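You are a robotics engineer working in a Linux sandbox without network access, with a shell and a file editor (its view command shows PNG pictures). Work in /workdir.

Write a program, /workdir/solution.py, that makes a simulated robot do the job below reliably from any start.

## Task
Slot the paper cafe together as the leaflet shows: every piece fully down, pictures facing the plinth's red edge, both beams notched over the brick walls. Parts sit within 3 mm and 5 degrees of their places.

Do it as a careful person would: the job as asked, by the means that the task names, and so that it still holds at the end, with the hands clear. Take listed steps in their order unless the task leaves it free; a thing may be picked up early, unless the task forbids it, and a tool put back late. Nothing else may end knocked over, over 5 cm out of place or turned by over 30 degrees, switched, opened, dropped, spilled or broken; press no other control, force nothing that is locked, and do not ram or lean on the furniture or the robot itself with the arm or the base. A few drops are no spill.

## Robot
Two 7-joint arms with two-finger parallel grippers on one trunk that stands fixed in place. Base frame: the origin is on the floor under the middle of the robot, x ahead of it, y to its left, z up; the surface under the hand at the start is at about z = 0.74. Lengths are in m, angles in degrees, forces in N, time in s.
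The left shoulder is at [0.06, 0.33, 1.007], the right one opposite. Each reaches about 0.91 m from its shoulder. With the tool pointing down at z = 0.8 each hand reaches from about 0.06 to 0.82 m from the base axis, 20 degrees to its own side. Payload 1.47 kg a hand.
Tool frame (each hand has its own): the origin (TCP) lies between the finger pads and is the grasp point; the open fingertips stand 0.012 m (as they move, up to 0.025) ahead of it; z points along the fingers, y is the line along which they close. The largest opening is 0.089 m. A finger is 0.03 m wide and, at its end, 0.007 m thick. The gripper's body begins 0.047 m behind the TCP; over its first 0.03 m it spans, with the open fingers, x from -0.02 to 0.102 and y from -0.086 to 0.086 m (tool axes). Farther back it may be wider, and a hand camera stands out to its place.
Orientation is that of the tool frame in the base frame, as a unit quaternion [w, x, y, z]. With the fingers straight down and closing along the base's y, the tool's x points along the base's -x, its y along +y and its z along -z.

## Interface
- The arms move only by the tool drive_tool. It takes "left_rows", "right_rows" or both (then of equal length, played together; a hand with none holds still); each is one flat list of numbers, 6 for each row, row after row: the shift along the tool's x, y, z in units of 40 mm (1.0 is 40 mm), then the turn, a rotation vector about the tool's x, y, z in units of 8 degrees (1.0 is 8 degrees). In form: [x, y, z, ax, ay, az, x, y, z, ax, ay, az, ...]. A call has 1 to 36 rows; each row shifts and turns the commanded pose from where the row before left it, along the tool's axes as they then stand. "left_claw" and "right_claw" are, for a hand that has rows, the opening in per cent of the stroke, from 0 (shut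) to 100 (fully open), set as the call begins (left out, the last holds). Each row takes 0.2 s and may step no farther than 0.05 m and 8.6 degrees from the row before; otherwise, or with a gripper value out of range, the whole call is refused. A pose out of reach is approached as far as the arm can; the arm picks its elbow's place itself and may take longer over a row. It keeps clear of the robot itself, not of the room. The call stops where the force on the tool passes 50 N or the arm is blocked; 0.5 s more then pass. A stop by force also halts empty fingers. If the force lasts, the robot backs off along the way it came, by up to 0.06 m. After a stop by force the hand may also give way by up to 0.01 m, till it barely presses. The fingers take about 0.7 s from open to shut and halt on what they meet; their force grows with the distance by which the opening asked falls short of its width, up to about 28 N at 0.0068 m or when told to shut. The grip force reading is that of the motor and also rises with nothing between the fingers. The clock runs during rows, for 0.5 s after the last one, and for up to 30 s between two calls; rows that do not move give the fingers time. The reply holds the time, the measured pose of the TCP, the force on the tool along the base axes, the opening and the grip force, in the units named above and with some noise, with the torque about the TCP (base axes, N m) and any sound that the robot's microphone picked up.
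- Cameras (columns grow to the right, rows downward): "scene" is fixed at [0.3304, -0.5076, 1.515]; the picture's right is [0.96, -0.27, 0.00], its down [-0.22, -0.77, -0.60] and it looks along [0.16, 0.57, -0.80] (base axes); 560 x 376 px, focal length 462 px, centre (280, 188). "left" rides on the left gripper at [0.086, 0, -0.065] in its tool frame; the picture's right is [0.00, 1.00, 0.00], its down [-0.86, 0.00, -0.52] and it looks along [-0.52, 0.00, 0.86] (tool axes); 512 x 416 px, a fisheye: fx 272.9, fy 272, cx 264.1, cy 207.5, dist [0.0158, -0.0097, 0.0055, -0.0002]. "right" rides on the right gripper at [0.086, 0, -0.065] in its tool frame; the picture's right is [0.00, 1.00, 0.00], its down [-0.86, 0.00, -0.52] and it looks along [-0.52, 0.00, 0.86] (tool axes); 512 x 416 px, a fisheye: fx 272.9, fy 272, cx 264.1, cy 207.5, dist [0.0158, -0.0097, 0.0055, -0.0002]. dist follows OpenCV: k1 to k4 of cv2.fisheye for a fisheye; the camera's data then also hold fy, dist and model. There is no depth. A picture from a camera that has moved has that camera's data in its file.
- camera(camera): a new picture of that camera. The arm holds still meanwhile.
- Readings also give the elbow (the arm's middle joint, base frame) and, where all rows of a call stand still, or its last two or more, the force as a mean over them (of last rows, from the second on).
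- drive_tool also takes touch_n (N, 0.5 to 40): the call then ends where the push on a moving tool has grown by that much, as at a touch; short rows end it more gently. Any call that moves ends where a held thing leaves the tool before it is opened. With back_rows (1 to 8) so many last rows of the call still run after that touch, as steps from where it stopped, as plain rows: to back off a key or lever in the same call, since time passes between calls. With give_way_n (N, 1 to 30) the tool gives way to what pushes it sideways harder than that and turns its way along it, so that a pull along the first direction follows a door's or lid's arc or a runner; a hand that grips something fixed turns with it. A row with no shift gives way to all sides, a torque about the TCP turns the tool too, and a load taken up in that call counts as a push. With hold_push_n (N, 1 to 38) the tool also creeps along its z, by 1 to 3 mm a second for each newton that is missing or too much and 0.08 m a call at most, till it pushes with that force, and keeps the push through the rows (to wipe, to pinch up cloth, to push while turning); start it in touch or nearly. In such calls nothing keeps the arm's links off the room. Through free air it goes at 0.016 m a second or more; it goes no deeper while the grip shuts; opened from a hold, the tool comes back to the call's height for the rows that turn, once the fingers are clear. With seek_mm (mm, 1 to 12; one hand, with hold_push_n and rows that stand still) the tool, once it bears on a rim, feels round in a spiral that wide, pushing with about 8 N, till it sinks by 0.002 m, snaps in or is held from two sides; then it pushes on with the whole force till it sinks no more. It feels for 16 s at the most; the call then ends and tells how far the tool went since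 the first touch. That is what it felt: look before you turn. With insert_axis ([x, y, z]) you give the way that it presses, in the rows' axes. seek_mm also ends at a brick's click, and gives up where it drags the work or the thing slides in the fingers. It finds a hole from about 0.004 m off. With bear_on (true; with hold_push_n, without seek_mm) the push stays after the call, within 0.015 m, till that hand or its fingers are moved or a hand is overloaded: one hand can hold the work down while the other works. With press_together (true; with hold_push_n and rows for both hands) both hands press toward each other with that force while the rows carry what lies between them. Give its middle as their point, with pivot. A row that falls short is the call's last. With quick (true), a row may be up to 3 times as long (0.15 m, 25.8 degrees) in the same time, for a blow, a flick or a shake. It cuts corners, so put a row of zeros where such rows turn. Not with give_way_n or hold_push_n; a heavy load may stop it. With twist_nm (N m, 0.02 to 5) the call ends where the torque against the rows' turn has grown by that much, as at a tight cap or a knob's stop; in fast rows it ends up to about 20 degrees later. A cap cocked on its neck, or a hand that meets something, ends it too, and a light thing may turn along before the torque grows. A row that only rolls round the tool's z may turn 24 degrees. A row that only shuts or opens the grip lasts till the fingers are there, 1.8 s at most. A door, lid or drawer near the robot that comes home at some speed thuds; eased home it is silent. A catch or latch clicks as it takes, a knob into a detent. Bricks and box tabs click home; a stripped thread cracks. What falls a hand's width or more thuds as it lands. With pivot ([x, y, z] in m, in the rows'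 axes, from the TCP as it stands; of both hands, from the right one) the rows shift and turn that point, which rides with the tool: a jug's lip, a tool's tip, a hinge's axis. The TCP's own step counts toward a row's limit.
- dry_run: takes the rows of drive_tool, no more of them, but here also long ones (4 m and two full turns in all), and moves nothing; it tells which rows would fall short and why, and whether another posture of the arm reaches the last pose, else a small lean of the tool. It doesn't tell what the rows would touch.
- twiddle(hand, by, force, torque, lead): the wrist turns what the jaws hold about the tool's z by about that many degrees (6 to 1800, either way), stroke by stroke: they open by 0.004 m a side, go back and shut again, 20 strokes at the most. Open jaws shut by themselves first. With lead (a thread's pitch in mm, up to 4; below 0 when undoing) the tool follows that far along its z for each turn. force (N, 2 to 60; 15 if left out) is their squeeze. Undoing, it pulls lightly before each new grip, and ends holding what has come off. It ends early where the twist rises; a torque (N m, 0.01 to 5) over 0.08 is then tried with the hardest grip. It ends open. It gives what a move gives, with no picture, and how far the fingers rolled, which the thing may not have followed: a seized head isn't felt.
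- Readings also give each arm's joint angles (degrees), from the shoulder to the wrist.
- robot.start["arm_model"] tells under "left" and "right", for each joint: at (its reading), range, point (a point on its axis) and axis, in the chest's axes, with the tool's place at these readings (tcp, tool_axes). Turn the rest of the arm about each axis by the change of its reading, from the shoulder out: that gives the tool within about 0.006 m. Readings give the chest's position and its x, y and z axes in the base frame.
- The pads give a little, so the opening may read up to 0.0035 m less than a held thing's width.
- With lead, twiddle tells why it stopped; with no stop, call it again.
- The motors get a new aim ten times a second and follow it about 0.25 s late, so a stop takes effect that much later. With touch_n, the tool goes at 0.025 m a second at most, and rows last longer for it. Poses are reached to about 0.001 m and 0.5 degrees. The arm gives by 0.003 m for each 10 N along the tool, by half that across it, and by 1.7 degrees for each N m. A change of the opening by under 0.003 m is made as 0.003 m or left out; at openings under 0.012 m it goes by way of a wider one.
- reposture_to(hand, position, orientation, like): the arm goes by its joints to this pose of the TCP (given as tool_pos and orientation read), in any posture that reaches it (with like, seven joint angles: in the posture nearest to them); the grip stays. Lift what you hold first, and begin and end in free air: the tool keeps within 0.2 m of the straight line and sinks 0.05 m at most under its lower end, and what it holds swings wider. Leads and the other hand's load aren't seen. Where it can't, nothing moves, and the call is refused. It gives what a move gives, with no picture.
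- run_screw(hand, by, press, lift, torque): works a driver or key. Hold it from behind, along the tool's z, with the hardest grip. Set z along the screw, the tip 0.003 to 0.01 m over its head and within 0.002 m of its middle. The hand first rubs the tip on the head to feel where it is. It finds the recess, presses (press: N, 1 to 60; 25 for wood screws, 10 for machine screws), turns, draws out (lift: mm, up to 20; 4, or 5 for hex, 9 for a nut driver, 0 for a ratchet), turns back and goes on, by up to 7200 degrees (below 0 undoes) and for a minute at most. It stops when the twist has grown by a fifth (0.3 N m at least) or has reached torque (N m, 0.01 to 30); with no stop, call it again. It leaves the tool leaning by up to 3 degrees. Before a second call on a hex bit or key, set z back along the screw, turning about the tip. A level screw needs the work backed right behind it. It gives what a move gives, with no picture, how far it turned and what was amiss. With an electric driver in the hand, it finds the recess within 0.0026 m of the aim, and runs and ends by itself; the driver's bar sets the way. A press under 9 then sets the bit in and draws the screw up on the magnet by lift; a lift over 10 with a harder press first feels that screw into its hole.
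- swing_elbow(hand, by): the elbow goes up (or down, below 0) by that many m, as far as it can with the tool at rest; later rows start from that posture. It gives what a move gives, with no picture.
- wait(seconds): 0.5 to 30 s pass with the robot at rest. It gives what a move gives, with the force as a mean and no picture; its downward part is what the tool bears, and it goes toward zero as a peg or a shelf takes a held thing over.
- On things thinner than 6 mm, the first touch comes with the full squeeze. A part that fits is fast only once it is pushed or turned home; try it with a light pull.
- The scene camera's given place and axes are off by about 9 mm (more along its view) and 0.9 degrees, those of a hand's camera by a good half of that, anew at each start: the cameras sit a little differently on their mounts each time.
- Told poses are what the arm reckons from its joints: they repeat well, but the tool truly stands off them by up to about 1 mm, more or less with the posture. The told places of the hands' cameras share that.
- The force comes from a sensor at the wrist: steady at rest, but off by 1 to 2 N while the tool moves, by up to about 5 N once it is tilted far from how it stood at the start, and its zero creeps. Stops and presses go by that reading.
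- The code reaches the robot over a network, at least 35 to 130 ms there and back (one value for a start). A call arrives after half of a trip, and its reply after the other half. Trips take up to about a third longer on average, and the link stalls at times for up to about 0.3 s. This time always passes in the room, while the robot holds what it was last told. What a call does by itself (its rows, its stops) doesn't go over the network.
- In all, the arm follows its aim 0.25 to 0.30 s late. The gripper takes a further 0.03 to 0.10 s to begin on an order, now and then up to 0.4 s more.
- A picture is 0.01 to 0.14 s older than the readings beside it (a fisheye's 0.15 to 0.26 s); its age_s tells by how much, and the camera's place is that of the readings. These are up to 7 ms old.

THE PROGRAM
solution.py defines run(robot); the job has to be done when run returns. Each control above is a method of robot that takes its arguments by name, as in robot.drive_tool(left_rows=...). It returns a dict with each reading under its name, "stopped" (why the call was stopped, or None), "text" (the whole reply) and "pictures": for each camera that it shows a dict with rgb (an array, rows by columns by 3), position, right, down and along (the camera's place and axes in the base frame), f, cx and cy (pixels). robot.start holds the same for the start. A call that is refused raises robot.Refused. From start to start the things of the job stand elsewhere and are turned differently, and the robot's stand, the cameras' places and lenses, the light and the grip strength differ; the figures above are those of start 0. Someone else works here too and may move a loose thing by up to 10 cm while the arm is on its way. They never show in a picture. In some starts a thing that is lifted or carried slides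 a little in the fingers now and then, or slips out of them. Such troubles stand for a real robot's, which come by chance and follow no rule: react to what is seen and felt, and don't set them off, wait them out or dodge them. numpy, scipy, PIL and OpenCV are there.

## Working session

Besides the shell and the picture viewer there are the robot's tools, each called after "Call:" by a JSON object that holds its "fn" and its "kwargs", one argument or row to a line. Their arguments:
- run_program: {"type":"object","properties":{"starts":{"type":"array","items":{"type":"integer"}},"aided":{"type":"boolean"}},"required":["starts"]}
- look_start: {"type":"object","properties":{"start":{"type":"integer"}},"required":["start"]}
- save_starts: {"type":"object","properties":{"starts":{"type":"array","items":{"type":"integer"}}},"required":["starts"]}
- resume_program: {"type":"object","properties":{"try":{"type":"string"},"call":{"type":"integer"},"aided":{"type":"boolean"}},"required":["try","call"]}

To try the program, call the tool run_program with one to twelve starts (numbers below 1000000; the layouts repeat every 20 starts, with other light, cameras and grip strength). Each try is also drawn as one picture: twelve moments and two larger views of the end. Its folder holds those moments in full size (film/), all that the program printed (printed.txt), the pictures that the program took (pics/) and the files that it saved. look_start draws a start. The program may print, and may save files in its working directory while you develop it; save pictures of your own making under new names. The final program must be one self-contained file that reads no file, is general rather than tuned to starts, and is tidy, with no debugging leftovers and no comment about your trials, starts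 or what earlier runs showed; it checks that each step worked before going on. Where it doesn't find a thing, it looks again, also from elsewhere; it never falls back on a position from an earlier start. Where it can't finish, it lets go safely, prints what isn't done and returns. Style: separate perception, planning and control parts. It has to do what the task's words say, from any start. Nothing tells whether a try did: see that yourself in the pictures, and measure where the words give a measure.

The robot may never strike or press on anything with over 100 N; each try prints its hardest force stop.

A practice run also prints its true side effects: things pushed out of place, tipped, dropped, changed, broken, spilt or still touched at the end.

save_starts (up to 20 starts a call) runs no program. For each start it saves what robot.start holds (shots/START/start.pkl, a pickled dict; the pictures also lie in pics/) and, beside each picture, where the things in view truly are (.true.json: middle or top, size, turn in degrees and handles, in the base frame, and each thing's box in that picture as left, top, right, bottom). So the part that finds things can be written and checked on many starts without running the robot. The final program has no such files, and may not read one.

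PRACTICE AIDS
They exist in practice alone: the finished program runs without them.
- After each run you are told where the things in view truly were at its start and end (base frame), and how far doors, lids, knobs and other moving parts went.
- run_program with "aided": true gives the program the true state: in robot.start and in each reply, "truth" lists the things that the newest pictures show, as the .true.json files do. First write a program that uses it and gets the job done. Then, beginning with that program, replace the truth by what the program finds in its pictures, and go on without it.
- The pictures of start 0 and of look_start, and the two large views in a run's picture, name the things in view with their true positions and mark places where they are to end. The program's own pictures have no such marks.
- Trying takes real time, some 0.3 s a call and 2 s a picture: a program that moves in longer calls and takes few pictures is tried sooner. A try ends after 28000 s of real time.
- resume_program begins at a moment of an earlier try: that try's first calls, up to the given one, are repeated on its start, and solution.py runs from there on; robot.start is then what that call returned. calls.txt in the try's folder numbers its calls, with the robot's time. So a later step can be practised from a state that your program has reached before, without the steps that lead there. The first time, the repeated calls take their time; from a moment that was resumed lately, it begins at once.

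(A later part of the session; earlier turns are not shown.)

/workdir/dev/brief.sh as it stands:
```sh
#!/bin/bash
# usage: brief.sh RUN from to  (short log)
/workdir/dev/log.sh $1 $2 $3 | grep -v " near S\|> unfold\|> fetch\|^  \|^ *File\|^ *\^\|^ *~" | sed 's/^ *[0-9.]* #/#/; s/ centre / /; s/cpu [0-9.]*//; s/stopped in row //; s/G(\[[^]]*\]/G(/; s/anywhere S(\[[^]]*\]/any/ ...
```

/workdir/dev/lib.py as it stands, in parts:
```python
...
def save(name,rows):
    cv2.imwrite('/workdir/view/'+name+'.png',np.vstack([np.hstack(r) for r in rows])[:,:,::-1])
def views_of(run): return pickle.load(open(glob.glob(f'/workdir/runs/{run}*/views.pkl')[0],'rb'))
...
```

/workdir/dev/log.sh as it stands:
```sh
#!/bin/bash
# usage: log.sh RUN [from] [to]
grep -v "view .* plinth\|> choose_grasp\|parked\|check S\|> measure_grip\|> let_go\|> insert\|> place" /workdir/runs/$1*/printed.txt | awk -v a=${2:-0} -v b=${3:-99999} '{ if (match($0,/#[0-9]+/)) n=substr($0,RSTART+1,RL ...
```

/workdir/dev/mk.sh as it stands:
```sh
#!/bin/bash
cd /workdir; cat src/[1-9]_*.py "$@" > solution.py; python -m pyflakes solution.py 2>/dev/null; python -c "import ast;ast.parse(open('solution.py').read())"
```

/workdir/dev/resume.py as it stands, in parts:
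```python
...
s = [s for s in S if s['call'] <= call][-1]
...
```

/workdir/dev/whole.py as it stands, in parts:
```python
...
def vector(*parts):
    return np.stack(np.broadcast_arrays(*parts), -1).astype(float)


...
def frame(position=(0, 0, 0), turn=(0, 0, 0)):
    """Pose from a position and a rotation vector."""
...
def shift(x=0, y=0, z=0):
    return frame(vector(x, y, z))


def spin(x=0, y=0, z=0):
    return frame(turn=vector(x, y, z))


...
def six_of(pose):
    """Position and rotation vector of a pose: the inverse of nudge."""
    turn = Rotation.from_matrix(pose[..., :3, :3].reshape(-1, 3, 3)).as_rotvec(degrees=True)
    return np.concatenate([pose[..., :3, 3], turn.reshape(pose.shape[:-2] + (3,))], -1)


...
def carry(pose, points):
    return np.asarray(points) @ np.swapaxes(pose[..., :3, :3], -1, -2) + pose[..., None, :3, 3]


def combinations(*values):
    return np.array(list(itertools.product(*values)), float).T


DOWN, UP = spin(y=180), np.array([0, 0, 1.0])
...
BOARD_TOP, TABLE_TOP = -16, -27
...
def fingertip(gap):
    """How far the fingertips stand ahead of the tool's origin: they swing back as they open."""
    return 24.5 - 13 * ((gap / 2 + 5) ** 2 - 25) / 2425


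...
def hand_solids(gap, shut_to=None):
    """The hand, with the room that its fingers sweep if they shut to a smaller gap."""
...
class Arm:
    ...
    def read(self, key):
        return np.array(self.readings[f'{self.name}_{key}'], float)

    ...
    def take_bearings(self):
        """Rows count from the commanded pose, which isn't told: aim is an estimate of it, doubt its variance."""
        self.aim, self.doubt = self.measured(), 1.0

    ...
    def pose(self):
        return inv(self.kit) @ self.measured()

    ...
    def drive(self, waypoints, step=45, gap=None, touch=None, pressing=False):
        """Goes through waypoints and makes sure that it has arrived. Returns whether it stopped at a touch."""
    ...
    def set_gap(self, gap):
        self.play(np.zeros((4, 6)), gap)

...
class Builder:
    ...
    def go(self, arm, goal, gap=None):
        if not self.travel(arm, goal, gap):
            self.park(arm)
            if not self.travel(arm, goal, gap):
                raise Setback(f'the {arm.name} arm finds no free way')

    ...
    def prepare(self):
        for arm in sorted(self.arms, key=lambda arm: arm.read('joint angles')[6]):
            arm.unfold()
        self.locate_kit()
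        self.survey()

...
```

View /workdir/view/a.png

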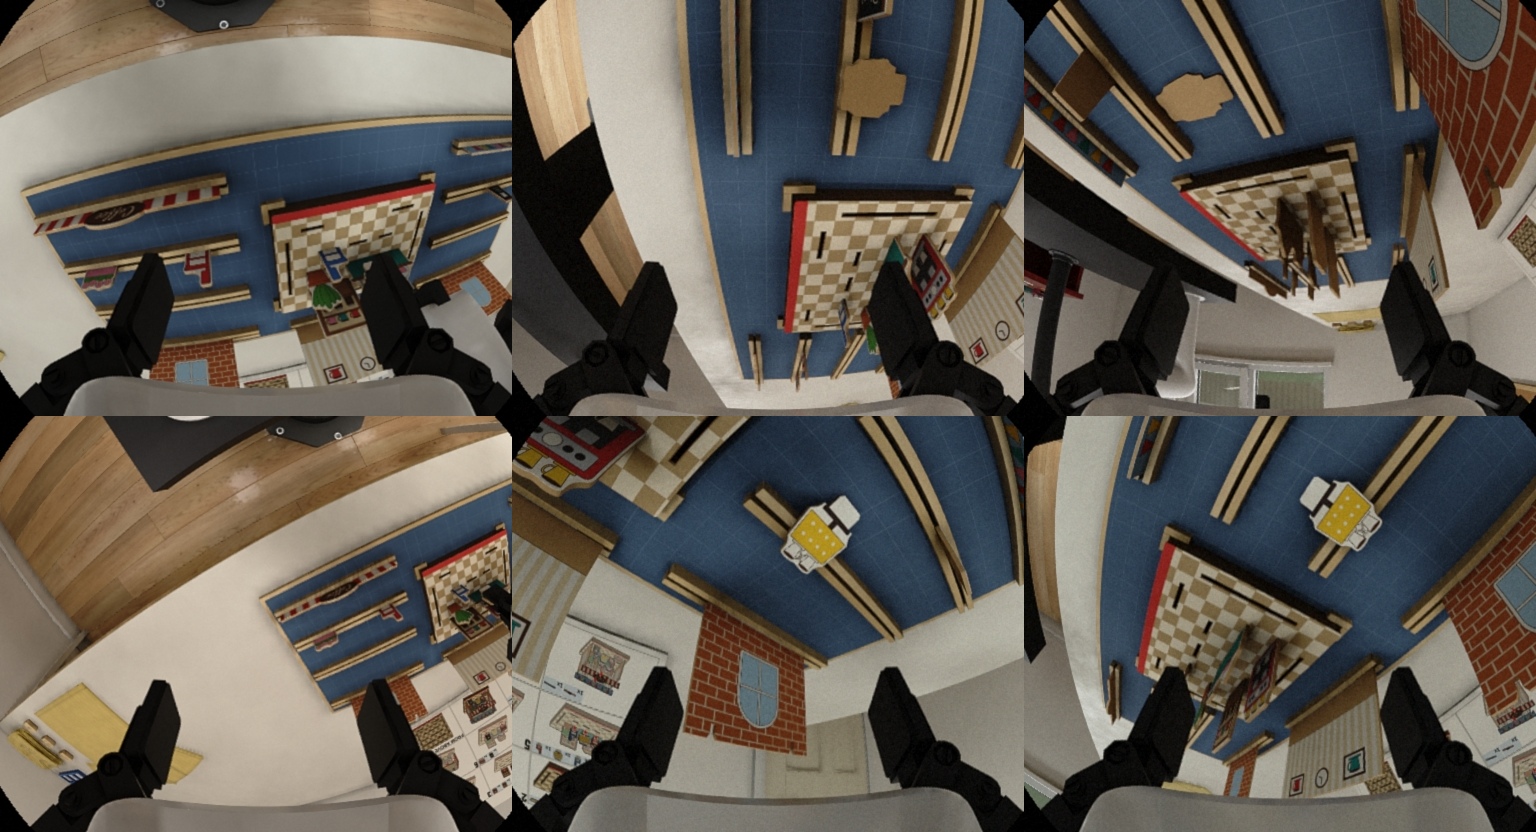

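```bash
cd /workdir/dev; cat drop1.py | head -70; wc -l stat1.py stat2.py; python -c "import mujoco" ; python -c "import pybullet"; python -c "import numba"; which gcc cc g++ clang; cd ..; dev/brief.sh 022_start26 60 270 | grep -v "^#[0-9]* any\|rise\|stop: -\|grip\|insert"| head -70
```

```text
import pickle
import numpy as np
import cv2
from scipy.optimize import least_squares
from scipy.spatial.transform import Rotation
np.set_printoptions(precision=2, suppress=True, linewidth=200)
MM = 0.001

def pose(position=(0, 0, 0), turn=(0, 0, 0)):
    T = np.eye(4); T[:3, 3] = position
    T[:3, :3] = Rotation.from_rotvec(turn, degrees=True).as_matrix()
    return T
def unpose(T):
    return np.r_[T[:3, 3], Rotation.from_matrix(T[:3, :3]).as_rotvec(degrees=True)]
inv = np.linalg.inv
def apply(T, P): return np.asarray(P) @ T[:3, :3].T + T[:3, 3]
def raised(T, dz): return pose((0, 0, dz)) @ T
def blend(A, B, k):
    d = unpose(inv(A) @ B) * k
    return A @ pose(d[:3], d[3:])
DOWN = pose(turn=(0, 180, 0))

class View:
    def __init__(self, pic, tool):
        self.rgb = pic['rgb']; self.focal = np.array([pic['f'], pic.get('fy', pic['f'])]); self.centre = np.array([pic['cx'], pic['cy']]); self.dist = pic.get('dist')
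        self.told = np.eye(4); self.told[:3, :3] = Rotation.from_matrix(np.column_stack([pic['right'], pic['down'], pic['along']])).as_matrix(); self.told[:3, 3] = pic['position']
        self.tool = tool
    def pixels(self, Q):
        r = np.hypot(Q[..., 0], Q[..., 1]) + 1e-12; th = np.arctan2(r, Q[..., 2])
        s = th * np.polyval([*self.dist[::-1], 1.0], th * th) / r
        return Q[..., :2] * s[..., None] * self.focal + self.centre
    def sample(self, Q):
        uv = self.pixels(Q).astype(np.float32)
        return cv2.remap(self.rgb, uv[..., 0], uv[..., 1], cv2.INTER_LINEAR)

def corners(view, T, reach, res=0.4 * MM):
    n = int(4.5 * MM / res); s = int(reach / res)
    g = np.arange(-n, n + 1); tpl = cv2.GaussianBlur(np.outer(np.sign(g), np.sign(g)).astype(np.float32), (0, 0), 1.5)
    g = np.arange(-n - s, n + s + 1) * res
    grid = np.stack([*np.meshgrid(g, g, indexing='ij'), np.zeros((len(g), len(g)))], -1)
    P, U = [], []
    for i in range(-3, 5):
        for j in range(-5, 6):
            c = np.array([i * 0.015, j * 0.015, 0])
            m = cv2.matchTemplate(view.sample(apply(T, grid + c)).astype(np.float32).mean(2), tpl * (-1) ** (i + j), cv2.TM_CCOEFF_NORMED)
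            a, b = np.unravel_index(m.argmax(), m.shape)
            if m[a, b] < 0.88 or min(a, b) == 0 or max(a, b) == 2 * s: continue
            da = 0.5 * (m[a - 1, b] - m[a + 1, b]) / (m[a - 1, b] - 2 * m[a, b] + m[a + 1, b])
            db = 0.5 * (m[a, b - 1] - m[a, b + 1]) / (m[a, b - 1] - 2 * m[a, b] + m[a, b + 1])
            P.append(c); U.append(view.pixels(apply(T, c + [(a + da - s) * res, (b + db - s) * res, 0])))
    return np.array(P), np.array(U)

def pnp(view, T):
    best = max((corners(view, T @ pose((dx, dy, 0)), 4 * MM) for dx, dy in [(0, 0), (.007, 0), (-.007, 0), (0, .007), (0, -.007)]), key=lambda o: len(o[0]))
    P, U = best
    for it in range(2):
        r = least_squares(lambda d: (view.pixels(apply(T @ pose(d[:3], d[3:]), P)) - U).ravel(), np.zeros(6), loss='soft_l1', f_scale=0.2, x_scale=[1e-3] * 3 + [.3] * 3)
        T = T @ pose(r.x[:3], r.x[3:])
        P, U = corners(view, T, 1.6 * MM)
    return T, P, U

class Arm:
    def __init__(self, rig, name):
        self.rig = rig; self.name = name; self.s = 1 if name == 'left' else -1
        self.resync()
    def read(self, key): return self.rig.last[f'{self.name}_{key}']
    @property
    def pose(self):
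        w, x, y, z = self.read('orientation')
        T = np.eye(4); T[:3, :3] = Rotation.from_quat([x, y, z, w]).as_matrix(); T[:3, 3] = self.read('tool_pos')
  212 stat1.py
  208 stat2.py
  420 total
#69 in_rails S([127 0.1 -16 69.5 -69.5 -69.1] gain 0.33 like 0.89 cover 0.76)
#69 in_rails S([ 120 -221.9 -16 69.5 -69.5 -69.1] gain 0.28 like 0.75 cover 0.65)
#69 in_rails S([120 221.9 -16 69.3 -69.3 -69.2] gain 0.25 like 0.78 cover 0.50)
#69 in_rails S([-110 -221.8 -16 69.5 -69.5 -69.1] gain 0.13 like 0.83 cover 0.38)
#69 in_rails S([-110 222.3 -16 70.2 -70.2 -68.7] gain 0.08 like 0.86 cover 0.28)
#69 in_rails S([ 30 -264.9 -16 69.3 -69.3 -69.3] gain 0.25 like 0.80 cover 0.57)
#69 in_rails S([ 30 255.5 -16 68.9 -68.9 -69.5] gain 0.22 like 0.90 cover 0.47)
#69 in_rails S([ 30 -174.9 -16 69.2 -69.2 -69.4] gain 0.19 like 0.79 cover 0.68)
#69 in_rails S([ 30 160.2 -16 69.4 -69.4 -69.2] gain 0.33 like 0.92 cover 0.65)
#69 in_rails S([-45 290.4 -16 68.9 -68.9 -69.5] gain 0.15 like 0.90 cover 0.33)
#69 in_rails S([ -45 -269.6 -16 69.4 -69.4 -69.2] gain 0.13 like 0.75 cover 0.34)
#69 in_rails S([-45 222.3 -16 69.1 -69.1 -69.4] gain 0.18 like 0.78 cover 0.42)
#69 in_rails S([-45 160 -16 69.1 -69.1 -69.4] gain 0.12 like 0.71 cover 0.40)
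#69 in_rails S([ -45 -165.1 -16 68.7 -68.7 -69.6] gain 0.15 like 0.71 cover 0.48)
#69 = espresso machine [ 30.1 -174.9 20] yaw -90.0 tilt 0.1 TRUE 
#69 = dresser [ 30 -264.9 23.5] yaw -90.0 tilt 0.0 TRUE 
#69 = pot plant [ 29.9 160.2 16.5] yaw -90.0 tilt 0.1 TRUE 
#69 = counter [ 30.2 255.5 13.5] yaw -90.0 tilt 0.5 TRUE 
#69 = blue chair [-44.9 160 11] yaw -90.0 tilt 0.2 TRUE 
#69 = round table [-44.8 290.4 8.7] yaw -90.0 tilt 0.6 TRUE 
#69 = red chair [ -44.7 -165.1 11] yaw -90.0 tilt 0.7 TRUE 
#69 = flower box [ -45 -269.6 4] yaw -90.0 tilt 0.1 TRUE 
#69 = chalkboard [-44.9 222.3 8.2] yaw -90.0 tilt 0.2 TRUE 
#69 = striped wall [126.7 0.1 40] yaw -90.0 tilt 0.4 TRUE 
#69 = left brick wall [119.9 221.9 40] yaw -90.0 tilt 0.1 TRUE 
#69 = right brick wall [ 119.7 -221.9 40] yaw -90.0 tilt 0.3 TRUE 
#69 = bunting beam [-110.3 222.3 -2.5] yaw -90.0 tilt 1.3 TRUE 
#69 = awning beam [-110.1 -221.8 3] yaw -90.0 tilt 0.3 TRUE 
#69 < choose_grasp (right, G( gap 18 w 3 bite 37 pitch 0)) 
#75 = espresso machine [ 30.1 -174.7 19.9] yaw -90.0 tilt 0.7 TRUE 
#75 < choose_grasp (right, G( gap 18 w 3 bite 37 pitch 0)) 
#83  right stop: 4 (right hand): the held thing left the tool; the comma F [ 0 -0.4 -0.1] gap 0.0 [211.3 43.8 0.3 0.1 -0.2 0.1] 
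espresso machine: it slipped out of the fingers
#83 > search espresso machine
#102 = espresso machine [ 28.1 -176.2 20.8] yaw -90.3 tilt 3.2 TRUE 
#102 < choose_grasp (right, G( gap 18 w 3 bite 37 pitch 0)) 
#106 = espresso machine [ 28.4 -176.5 20.8] yaw -90.0 tilt 3.2 TRUE 
#106 < choose_grasp (right, G( gap 18 w 3 bite 33 pitch 0)) 
#118 = espresso machine [36.1 36 67.5] yaw -90.1 tilt 0.9 TRUE 
#119  right stop: touch@20 F [ 0.2 -0.3 0.9] gap 3.2 [-0.1 1 0.4 -0.2 0 -0] 
#124 = espresso machine [37.9 35.9 23.9] yaw -90.0 tilt 3.0 TRUE 
#124 < choose_grasp (right, G( gap 18 w 3 bite 37 pitch 0)) 
#129 = dresser [ 30.5 -264.8 23.5] yaw -90.0 tilt 0.6 TRUE 
#129 < choose_grasp (right, G( gap 18 w 3 bite 37 pitch 0)) 
#141 = dresser [ 36.2 -34 71.1] yaw -89.9 tilt 0.6 TRUE 
#142  right stop: touch@20 F [0.7 0 0.3] gap 2.9 [ 0.3 -0.2 -0.4 -0.1 0.1 -0.3] 
#145 = dresser [ 37.3 -34.5 27.5] yaw -90.0 tilt 1.8 TRUE 
#145 < choose_grasp (left, G( gap 18 w 3 bite 29 pitch 0)) 
#152 = pot plant [ 30.3 160.2 16.5] yaw -90.0 tilt 1.1 TRUE 
#152 < choose_grasp (left, G( gap 18 w 3 bite 29 pitch 0)) 
#158  left stop: 8 (left hand): the held thing left the tool; the comman F [ 0 -0.1 0.5] gap 0.0 [-212.3 38.1 -22.2 0 0.1 0.2] 
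pot plant: it slipped out of the fingers
#158 > search pot plant
#177 = pot plant [ 30.6 160.3 17] yaw -89.8 tilt 2.2 TRUE 
#177 < choose_grasp (left, G( gap 18 w 3 bite 29 pitch 0)) 
#181 = pot plant [ 30.1 160.4 17] yaw -90.0 tilt 0.2 TRUE 
#181 < choose_grasp (left, G( gap 18 w 3 bite 25 pitch 0)) 
#193 = pot plant [ 9.2 -52 62.8] yaw -89.8 tilt 0.4 TRUE 
#194  left stop: touch@20 F [-0.2 0 0.7] gap 2.9 [-0.4 0.1 -0.4 -0.1 0.2 -0.3] 
#197 = pot plant [ 10.2 -51.9 20.5] yaw -90.0 tilt 2.1 TRUE 
#197 < choose_grasp (left, G( gap 18 w 3 bite 29 pitch 0)) 
#203 = counter [ 31.1 255.3 13.5] yaw -90.0 tilt 0.4 TRUE 
#203 < choose_grasp (left, G( gap 18 w 3 bite 29 pitch 0)) 
#215 > relocate right
#218 = counter [ 9.1 19.4 60.8] yaw -90.1 tilt 0.4 TRUE 
#219  left stop: touch@20 F [-0.2 -0.2 0.8] gap 2.9 [ 0.4 1.1 -0.3 -0 -0.1 0] 
#224 = counter [10.3 19.6 17.5] yaw -90.0 tilt 2.4 TRUE 
#224 < choose_grasp (left, G( gap 18 w 3 bite 33 pitch 0)) 
#229 = blue chair [-44.6 160.4 11] yaw -90.0 tilt 0.9 TRUE 
#229 < choose_grasp (left, G( gap 18 w 3 bite 33 pitch 0)) Traceback (most recent call last):
  File "<string>", line 1, in <module>
    import pybullet
ModuleNotFoundError: No module named 'pybullet'
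Traceback (most recent call last):
  File "<string>", line 1, in <module>
    import numba
ModuleNotFoundError: No module named 'numba'
which: no gcc in (/usr/local/sbin:/usr/local/bin:/usr/sbin:/usr/bin:/sbin:/bin)
which: no cc in (/usr/local/sbin:/usr/local/bin:/usr/sbin:/usr/bin:/sbin:/bin)
which: no g++ in (/usr/local/sbin:/usr/local/bin:/usr/sbin:/usr/bin:/sbin:/bin)
which: no clang in (/usr/local/sbin:/usr/local/bin:/usr/sbin:/usr/bin:/sbin:/bin)
```

```bash
cd /workdir/dev; python - <<'EOF'
from lib import *
V=views_of('022_start26')
print([(d['call'],d['sought']) for d in V if d['sought']=='blue chair'][:16])
B=[d for d in V if d['sought']=='blue chair'][1:7]
save('a',[[d['rgb'] for d in B[:3]],[d['rgb'] for d in B[3:6]]])
EOF
```

```text
[(229, 'blue chair'), (242, 'blue chair'), (245, 'blue chair'), (248, 'blue chair'), (251, 'blue chair'), (255, 'blue chair'), (258, 'blue chair'), (264, 'blue chair'), (267, 'blue chair'), (270, 'blue chair'), (273, 'blue chair'), (276, 'blue chair'), (279, 'blue chair'), (282, 'blue chair'), (286, 'blue chair'), (289, 'blue chair')]
```

View /workdir/view/a.png

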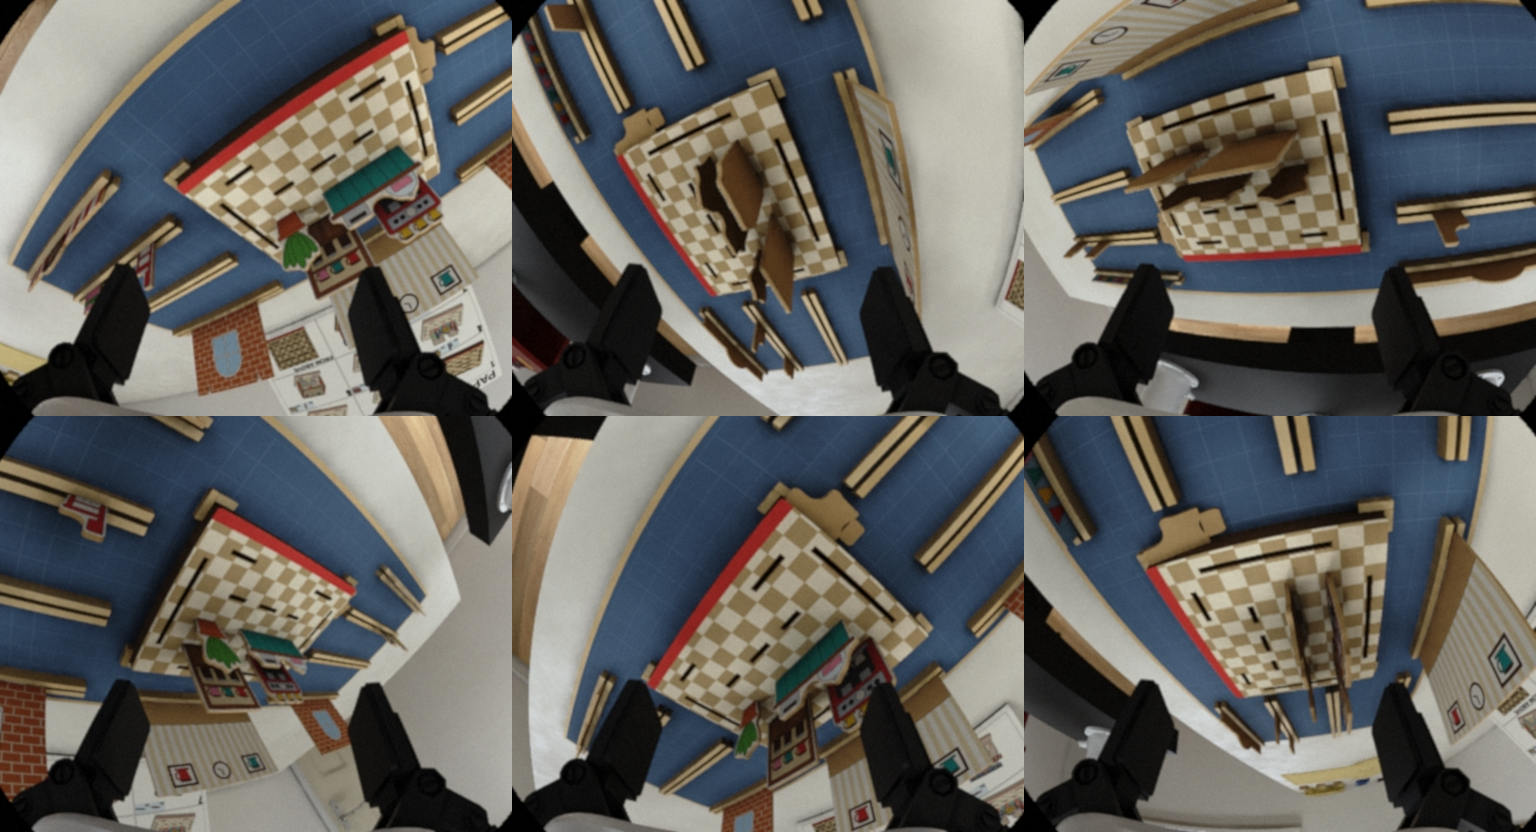

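```bash
cd /tmp; python -c "import mujoco; print(mujoco.__version__)"; python --version; nproc; cd /workdir; dev/brief.sh 022_start26 229 268 | cut -c1-150; dev/brief.sh 022_start27 270 310;  dev/brief.sh 022_start25 452 540 | grep -v "stop: -"| head -60
```

```text
3.10.0
Python 3.13.15
2
#229 = blue chair [-44.6 160.4 11] yaw -90.0 tilt 0.9 TRUE 
#229 < choose_grasp (left, G( gap 18 w 3 bite 33 pitch 0)) 
#232  left stop: - F [ 0.1 -0.4 0.6] gap 18.0 
#234  left stop: - F [ 0.6 -0.3 0.7] gap 2.9 
#237  left stop: 9 (left hand): the held thing left the tool; the comman F [ 0.5 -0.1 0.3] gap 0.0 [-61.9 44.2 -0.7 0.1 0.1 -0.1] 
blue chair: it slipped out of the fingers
#237 > search blue chair
#251 any gain 0.51 like 0.75 cover 0.93)
#258 any gain 1.73 like 0.82 cover 2.94)
#258 = blue chair [-45.9 104.9 -10.1] yaw -90.4 tilt 80.9 TRUE 
blue chair: no hand can get at it
#258 > search blue chair
#280 any gain 0.46 like 0.75 cover 1.18)
#286 any gain 1.43 like 0.82 cover 2.89)
#286 = chalkboard [-38.9 222.9 14.3] yaw -86.3 tilt 15.7 TRUE 
#286 < choose_grasp (left, G( gap 18 w 3 bite 33 pitch 0)) 
#289  left stop: - F [-0.3 -0.6 0.1] gap 17.5 
#290  left stop: - F [-3.1 0.4 1.6] gap 4.6 
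#301 = chalkboard [-51.6 -57.2 56.8] yaw -89.8 tilt 1.1 TRUE 
#301 grip [ -1.2 36.5 -0 -1 126.8 -126.8]
#302  left stop: touch@20 F [-0.5 -0.6 0.3] gap 3.2 [ 0.1 2 -0.4 0 -0.3 -0.1] 
#302 < insert True 
#307 = chalkboard [-50.7 -53.6 12.2] yaw -90.0 tilt 3.2 TRUE 
#307 < choose_grasp (right, G( gap 18 w 3 bite 37 pitch 0)) 
#454 = flower box [-51.8 49.7 8] yaw -90.0 tilt 0.7 TRUE 
#454 < choose_grasp (left, G( gap 18 w 3 bite 33 pitch 0)) 
#459 = chalkboard [-45.8 222 8.3] yaw -90.0 tilt 0.7 TRUE 
#459 < choose_grasp (left, G( gap 18 w 3 bite 29 pitch 0)) 
#475 = chalkboard [-52.8 -59.9 54.7] yaw -89.9 tilt 9.1 TRUE 
#475 grip [ -8.1 42.6 0 -9.8 122.5 -122.5]
#476  left stop: touch@15 F [-0.5 -2.4 1] gap 2.9 [ 1.7 10.7 -0.1 -0.3 0.2 0.1] 
#478  left stop: touch@7 F [-0.1 -0.5 0.7] gap 2.9 [-0.7 12.5 -0.1 0.3 -0.4 -0.3] 
#480  left stop: touch@10 F [ 0.3 -2.6 1] gap 2.9 [ 1.5 11 0.5 -0.2 0.2 0.6] 
#482  left stop: touch@8 F [-0.4 -0.3 1] gap 2.9 [-0.8 12.4 -0.8 0.1 0.2 -0.4] 
#484  left stop: touch@10 F [-0.1 -2.8 0.9] gap 2.9 [ 1.4 10.9 0.4 0.1 0 0.6] 
#484 < insert False 
chalkboard: it does not go in
#490 = chalkboard [-51.6 -56.8 59] yaw -89.9 tilt 3.0 TRUE 
#490 grip [ -12.5 38.5 0 -12.8 120.9 -120.9]
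#491  left stop: touch@10 F [-0.5 -0.2 0.5] gap 2.9 [-0.3 16.6 -0.1 -0.1 -0.3 -0.3] 
#493  left stop: touch@5 F [ 0.1 -0.6 1.1] gap 2.9 [-0.3 16.8 0.7 -0.1 0.1 0.1] 
#495  left stop: touch@4 F [-0.3 -0.7 1.1] gap 2.9 [ 0.1 16.2 -0.6 0 0.2 -0.3] 
#497  left stop: touch@5 F [-0.4 -0.5 0.7] gap 2.9 [ 0.9 16.4 -0.3 -0.2 -0.4 0.1] 
#499  left stop: touch@4 F [-0.3 -0.5 0.9] gap 2.9 [ 0.3 16.5 0.2 0.3 0.2 -0] 
#499 < insert False 
chalkboard: it does not go in
#507 = chalkboard [-52.1 -55.8 69.7] yaw -90.0 tilt 27.0 TRUE 
#507 grip [ -12.1 31.3 0 -15.7 -119.3 119.3]
#508  left stop: touch@9 F [ 0 -0.4 1.3] gap 2.9 [ 4.3 23.3 0.9 0 -0.5 4.3] 
#509 SHORT left [-1.4 -0.2 -7.2 -0 -0.7 0.2] goal [ -52 -41.9 35.3 -119.3 -119.3 -15.7] [ 56 49 -7 71 -4 72 142] t: 1095.4 left_tool_po
chalkboard: the left arm fell short of its goal
#509 > hand_over left
#509 > set_down left
#511 SHORT left [ 2.1 -1.7 4.8 0.1 0.6 -0.5] goal [ -77.9 182.8 46.3 -119.9 -119.4 -15] [ 50 16 -14 124 -11 49 134] t: 1099.5 left_tool
#514  left stop: touch@7 F [-0.5 -0.6 1.2] gap 2.9 [-224.2 7.4 -45 -0.1 -0.3 0.7] 
chalkboard: the hands cannot meet
#516 > search chalkboard
#530 any gain 0.57 like 0.74 cover 1.23)
#536 any gain 1.36 like 0.80 cover 2.83)
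#536 any gain 1.67 like 0.86 cover 3.45)
#536 any gain 1.24 like 0.80 cover 2.82)
#540 any gain 2.09 like 0.82 cover 4.49)
#540 = chalkboard [ -6.9 193.9 8.6] yaw -90.7 tilt 1.1 TRUE 
#540 < choose_grasp (left, G( gap 18 w 3 bite 25 pitch 0)) 
```

```bash
cd /workdir; python dev/resume.py 022_start24 274 200; cat > dev/x_probe.py <<'EOF'

def _build(self):
    self.prepare()
    arm = self.arms[0]
    def press(n=3, rows=6, gap=None):
        o = {} if gap is None else dict(left_claw=100 * gap / 89)
        r = self.robot.drive_tool(left_rows=[0] * 6 * rows, hold_push_n=n, **o); arm.readings.update(r); arm.take_bearings()
        return r
    spot = np.array([-190, 230, 0.])
    base = frame(spot + (0, 0, TABLE_TOP), (0, 0, 60))
    self.go(arm, shift(z=60) @ base @ DOWN, 89)
    for gap in (89, 80, 70, 60, 48, 36, 24, 14, 0):
        arm.drive([shift(z=fingertip(gap) + 7) @ base @ DOWN], 10); arm.set_gap(gap)
        arm.drive([shift(z=fingertip(gap) - 4) @ base @ DOWN], 1.3, touch=3, pressing=True)
        z0 = arm.pose[2, 3] - TABLE_TOP
        press()
        print('PROBE gap', round(arm.gap, 1), 'model', round(fingertip(arm.gap), 2), 'touch z', round(z0, 2), 'pressed z', round(arm.pose[2, 3] - TABLE_TOP, 2), arm.read('force'))
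    for turn in (spin(x=30), spin(x=-30), spin(y=25), spin(y=-25)):
        arm.drive([shift(z=60) @ base @ DOWN @ turn], 10); arm.set_gap(26)
        arm.drive([shift(z=40) @ base @ DOWN @ turn, shift(z=15) @ base @ DOWN @ turn], (10, 1.5), touch=3, pressing=True)
        m = -min(carry(arm.pose @ s.pose, vector(*combinations((-1, 1), (-1, 1), (-1, 1))) * s.half)[:, 2].min() for s in hand_solids(arm.gap)) + arm.pose[2, 3]
        print('PROBE turn', six_of(turn), 'gap', arm.gap, 'model', round(m, 2), 'touch z', round(arm.pose[2, 3] - TABLE_TOP, 2), arm.read('force'))
    arm.drive([shift(z=30) @ base @ DOWN], 10); arm.set_gap(89)
    arm.drive([shift(z=8) @ base @ DOWN], 1.5, touch=3, pressing=True)
    for gap in (80, 60):
        r = press(3, 5, gap)
        print('PROBE closing', arm.gap, round(arm.pose[2, 3] - TABLE_TOP, 2), arm.read('force'), r['text'][-300:])
    arm.drive([shift(z=60) @ base @ DOWN], 10)
Builder.build = _build
Builder.finish = lambda s: None
EOF
dev/mk.sh dev/tail.py dev/x_resume.py dev/x_probe.py
```

```text
resume at call 274
```

Call:
{"fn": "resume_program", "kwargs": {
  "try": "022_start24",
  "call": 274,
  "aided": true
}}

```text
start 24: the program ran to its end; ended at 530 s after 3 calls; force stops 0; side effects: cafe board is still touched; picture: runs/023_start24/film.png
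truly, at the start (base frame, m): espresso machine cutout middle [0.55, -0.115, 0.787], turned -90.0 degrees; dresser cutout middle [0.55, -0.205, 0.79], turned -90.0 degrees; counter cutout middle [0.55, 0.315, 0.781], turned -90.0 degrees; pot plant cutout middle [0.55, 0.22, 0.783], turned -90.0 degrees; red chair cutout middle [0.475, -0.105, 0.778], turned -90.0 degrees; round table cutout middle [0.475, 0.35, 0.776], turned -90.0 degrees; blue chair cutout middle [0.475, 0.22, 0.778], turned -90.0 degrees; flower box cutout middle [0.475, -0.21, 0.771], turned -90.0 degrees; chalkboard cutout middle [0.475, 0.282, 0.775], turned -90.0 degrees; striped wall cutout middle [0.647, 0.06, 0.807], turned -90.0 degrees; brick wall cutout middle [0.64, 0.282, 0.807], turned -90.0 degrees; brick wall cutout middle [0.64, -0.162, 0.807], turned -90.0 degrees; bunting beam cutout middle [0.41, 0.282, 0.764], turned -90.0 degrees; awning beam cutout middle [0.41, -0.162, 0.77], turned -90.0 degrees; chequered plinth middle [0.52, 0.06, 0.759], turned -90.0 degrees; blue project board middle [0.525, 0.06, 0.751], turned -90.0 degrees
truly, at the end (base frame, m): espresso machine cutout middle [0.56, 0.096, 0.792], turned -90.0 degrees; dresser cutout middle [0.559, 0.027, 0.795], turned -90.0 degrees; counter cutout middle [0.531, 0.081, 0.785], turned -90.0 degrees; pot plant cutout middle [0.532, 0.009, 0.788], turned -90.0 degrees; red chair cutout middle [0.476, -0.105, 0.778], turned -90.0 degrees; round table cutout middle [0.514, 0.228, 0.752], turned -91.0 degrees; blue chair cutout middle [0.503, 0.024, 0.783], turned -90.0 degrees; flower box cutout middle [0.475, -0.209, 0.771], turned -90.0 degrees; chalkboard cutout middle [0.478, 0.283, 0.775], turned -90.0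 degrees; striped wall cutout middle [0.649, 0.06, 0.807], turned -90.0 degrees; brick wall cutout middle [0.643, 0.282, 0.807], turned -90.0 degrees; brick wall cutout middle [0.64, -0.162, 0.807], turned -90.0 degrees; bunting beam cutout middle [0.413, 0.283, 0.764], turned -90.0 degrees; awning beam cutout middle [0.41, -0.161, 0.77], turned -90.0 degrees; chequered plinth middle [0.522, 0.061, 0.759], turned -90.0 degrees; blue project board middle [0.527, 0.06, 0.751], turned -90.0 degrees
 529.6 #277  SHORT left [-0.4 -2.1 -3.2  0.8  0.   0.5] goal [-190.   230.    -8.5  -90.   155.9    0. ] [  11.   -8.   -3.  168.   -0.   19. -113.] t: 529.6 left_tool_pos: [0.3356, 0.2915, 0.7612] left_orientation: [0.003, -0.492, 0.87, -0.006] left_force: [1.6, -2.8, 7.4] left_ft_torque: [-0.18, -0.08, -0.1] left_finger_gap: 0.0896 left_grasp_force: 1.1 left_joint angles: [10.6, -7.7, -3.1, 168.4, -0.4, 18.6, -113.0] left_elbow: [0.0729, 0.330
Cannot go on: the left arm fell short of its goal
cpu 0.766180919 calls 277 attempts [2, 2, 2, 2, 2, 2, 0, 0, 0, 0, 0, 0, 0, 0]
```

```bash
cd /workdir; sed -i 's/spot = np.array(\[-190, 230, 0.\])/spot = np.array([0, 385, 0.])/; s/(0, 0, 60))$/(0, 0, 90))/' dev/x_probe.py; dev/mk.sh dev/tail.py dev/x_resume.py dev/x_probe.py; grep -n "base =" dev/x_probe.py
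```

```text
10:    base = frame(spot + (0, 0, TABLE_TOP), (0, 0, 90))
```

Call:
{"fn": "resume_program", "kwargs": {
  "try": "022_start24",
  "call": 274,
  "aided": true
}}

```text
start 24: the program ran to its end; ended at 624 s after 56 calls; force stops 0; side effects: none; picture: runs/024_start24/film.png
truly, at the start (base frame, m): espresso machine cutout middle [0.55, -0.115, 0.787], turned -90.0 degrees; dresser cutout middle [0.55, -0.205, 0.79], turned -90.0 degrees; counter cutout middle [0.55, 0.315, 0.781], turned -90.0 degrees; pot plant cutout middle [0.55, 0.22, 0.783], turned -90.0 degrees; red chair cutout middle [0.475, -0.105, 0.778], turned -90.0 degrees; round table cutout middle [0.475, 0.35, 0.776], turned -90.0 degrees; blue chair cutout middle [0.475, 0.22, 0.778], turned -90.0 degrees; flower box cutout middle [0.475, -0.21, 0.771], turned -90.0 degrees; chalkboard cutout middle [0.475, 0.282, 0.775], turned -90.0 degrees; striped wall cutout middle [0.647, 0.06, 0.807], turned -90.0 degrees; brick wall cutout middle [0.64, 0.282, 0.807], turned -90.0 degrees; brick wall cutout middle [0.64, -0.162, 0.807], turned -90.0 degrees; bunting beam cutout middle [0.41, 0.282, 0.764], turned -90.0 degrees; awning beam cutout middle [0.41, -0.162, 0.77], turned -90.0 degrees; chequered plinth middle [0.52, 0.06, 0.759], turned -90.0 degrees; blue project board middle [0.525, 0.06, 0.751], turned -90.0 degrees
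truly, at the end (base frame, m): espresso machine cutout middle [0.56, 0.096, 0.792], turned -90.0 degrees; dresser cutout middle [0.559, 0.027, 0.795], turned -90.0 degrees; counter cutout middle [0.531, 0.081, 0.785], turned -90.0 degrees; pot plant cutout middle [0.532, 0.009, 0.788], turned -90.0 degrees; red chair cutout middle [0.476, -0.105, 0.778], turned -90.0 degrees; round table cutout middle [0.514, 0.228, 0.752], turned -91.0 degrees; blue chair cutout middle [0.503, 0.024, 0.783], turned -90.0 degrees; flower box cutout middle [0.475, -0.209, 0.771], turned -90.0 degrees; chalkboard cutout middle [0.478, 0.283, 0.775], turned -90.0 degrees; striped wall cutout middle [0.649, 0.06, 0.807], turned -90.0 degrees; brick wall cutout middle [0.643, 0.282, 0.807], turned -90.0 degrees; brick wall cutout middle [0.64, -0.162, 0.807], turned -90.0 degrees; bunting beam cutout middle [0.413, 0.283, 0.764], turned -90.0 degrees; awning beam cutout middle [0.41, -0.161, 0.77], turned -90.0 degrees; chequered plinth middle [0.522, 0.061, 0.759], turned -90.0 degrees; blue project board middle [0.527, 0.06, 0.751], turned -90.0 degrees
2 3.2]
 569.1 #303  . left stop: stopped in row 5 (left hand): the force on the tool changed by as much F [1.4 0.4 1.1] gap 23.7  
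PROBE gap 23.9 model 23.09 touch z 25.65 pressed z 25.55 [0.5 0.2 3.2]
 575.4 #307  . left stop: stopped in row 5 (left hand): the force on the tool changed by as much F [1.1 0.5 0.8] gap 13.6  
PROBE gap 14.0 model 23.86 touch z 25.25 pressed z 25.25 [0.6 0.3 3.3]
 580.0 #310  . left stop: - F [1.2 0.5 0.1] gap 0.0  
 582.1 #311  . left stop: stopped in row 7 (left hand): the force on the tool changed by as much F [1.7 0.4 0.9] gap 0.0  
PROBE gap 0.0 model 24.5 touch z 24.75 pressed z 24.75 [0.5 0.  3.3]
 590.3 #315  . left stop: stopped in row 9 (left hand): the force on the tool changed by as much F [1.1 0.1 1. ] gap 26.0  
PROBE turn [ 0.  0.  0. 30.  0.  0.] gap 26.0 model 29.85 touch z 31.45 [1.1 0.1 1. ]
 597.3 #318  . left stop: stopped in row 12 (left hand): the force on the tool changed by as muc F [0.8 0.3 1.2] gap 25.6  
PROBE turn [  0.   0.   0. -30.   0.   0.] gap 25.6 model 29.77 touch z 31.15 [0.8 0.3 1.2]
 604.0 #321  . left stop: stopped in row 12 (left hand): the force on the tool changed by as muc F [1.1 0.3 0.9] gap 26.0  
PROBE turn [ 0.  0.  0.  0. 25.  0.] gap 26.0 model 27.57 touch z 29.55 [1.1 0.3 0.9]
 611.2 #324  . left stop: stopped in row 12 (left hand): the force on the tool changed by as muc F [1.2 0.3 1.1] gap 26.0  
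PROBE turn [  0.   0.   0.   0. -25.   0.] gap 26.0 model 27.54 touch z 29.25 [1.2 0.3 1.1]
 618.4 #327  . left stop: stopped in row 14 (left hand): the force on the tool changed by as muc F [1.5 0.5 0.8] gap 88.8  
PROBE closing 80.4 15.95 [0.9 0.1 3.1] ight_grasp_force: 0.1
right_joint angles: [14.3, -48.1, -15.8, 142.6, -11.8, 84.4, -145.4]
right_elbow: [-0.115, -0.39, 1.24]
left joints allow a turn about the tool's z of: [110.0, -320.0]
chest position: [-0.0003, -0.0, 1.0071]
chest axes: [[1.0, 0.0, 0.0001], [0.0, 1.0, 0.0], [-0.0001, 0.0, 1.0]]
 622.2 #329  . left stop: stopped in row 2 (left hand): the held thing left the tool; the comman F [1.6 0.6 1.2] gap 60.1  
PROBE closing 60.1 21.45 [1.6 0.6 1.2] _elbow: [-0.115, -0.39, 1.24]
left joints allow a turn about the tool's z of: [110.0, -320.0]
chest position: [-0.0002, -0.0, 1.0071]
chest axes: [[1.0, 0.0, 0.0], [0.0, 1.0, 0.0], [0.0, 0.0, 1.0]]
stopped in row 2 (left hand): the held thing left the tool; the commanded pose is now the measured one
cpu 0.74161992 calls 330 attempts [2, 2, 2, 2, 2, 2, 0, 0, 0, 0, 0, 0, 0, 0]
```

```bash
cd /workdir; grep PROBE runs/024*/printed.txt | cut -c1-420
```

```text
PROBE gap 88.8 model 11.55 touch z 12.65 pressed z 12.45 [1.  0.2 3.5]
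PROBE gap 79.9 model 13.8 touch z 16.05 pressed z 15.95 [1.6 0.1 3.7]
PROBE gap 70.0 model 16.06 touch z 18.95 pressed z 18.85 [0.4 0.1 3.1]
PROBE gap 60.1 model 18.05 touch z 21.45 pressed z 21.35 [1.4 0.4 3.2]
PROBE gap 48.0 model 20.13 touch z 23.65 pressed z 23.55 [1.5 0.2 3.1]
PROBE gap 35.6 model 21.85 touch z 24.95 pressed z 24.85 [0.7 0.2 3.2]
PROBE gap 23.9 model 23.09 touch z 25.65 pressed z 25.55 [0.5 0.2 3.2]
PROBE gap 14.0 model 23.86 touch z 25.25 pressed z 25.25 [0.6 0.3 3.3]
PROBE gap 0.0 model 24.5 touch z 24.75 pressed z 24.75 [0.5 0.  3.3]
PROBE turn [ 0.  0.  0. 30.  0.  0.] gap 26.0 model 29.85 touch z 31.45 [1.1 0.1 1. ]
PROBE turn [  0.   0.   0. -30.   0.   0.] gap 25.6 model 29.77 touch z 31.15 [0.8 0.3 1.2]
PROBE turn [ 0.  0.  0.  0. 25.  0.] gap 26.0 model 27.57 touch z 29.55 [1.1 0.3 0.9]
PROBE turn [  0.   0.   0.   0. -25.   0.] gap 26.0 model 27.54 touch z 29.25 [1.2 0.3 1.1]
PROBE closing 80.4 15.95 [0.9 0.1 3.1] ight_grasp_force: 0.1
PROBE closing 60.1 21.45 [1.6 0.6 1.2] _elbow: [-0.115, -0.39, 1.24]
```

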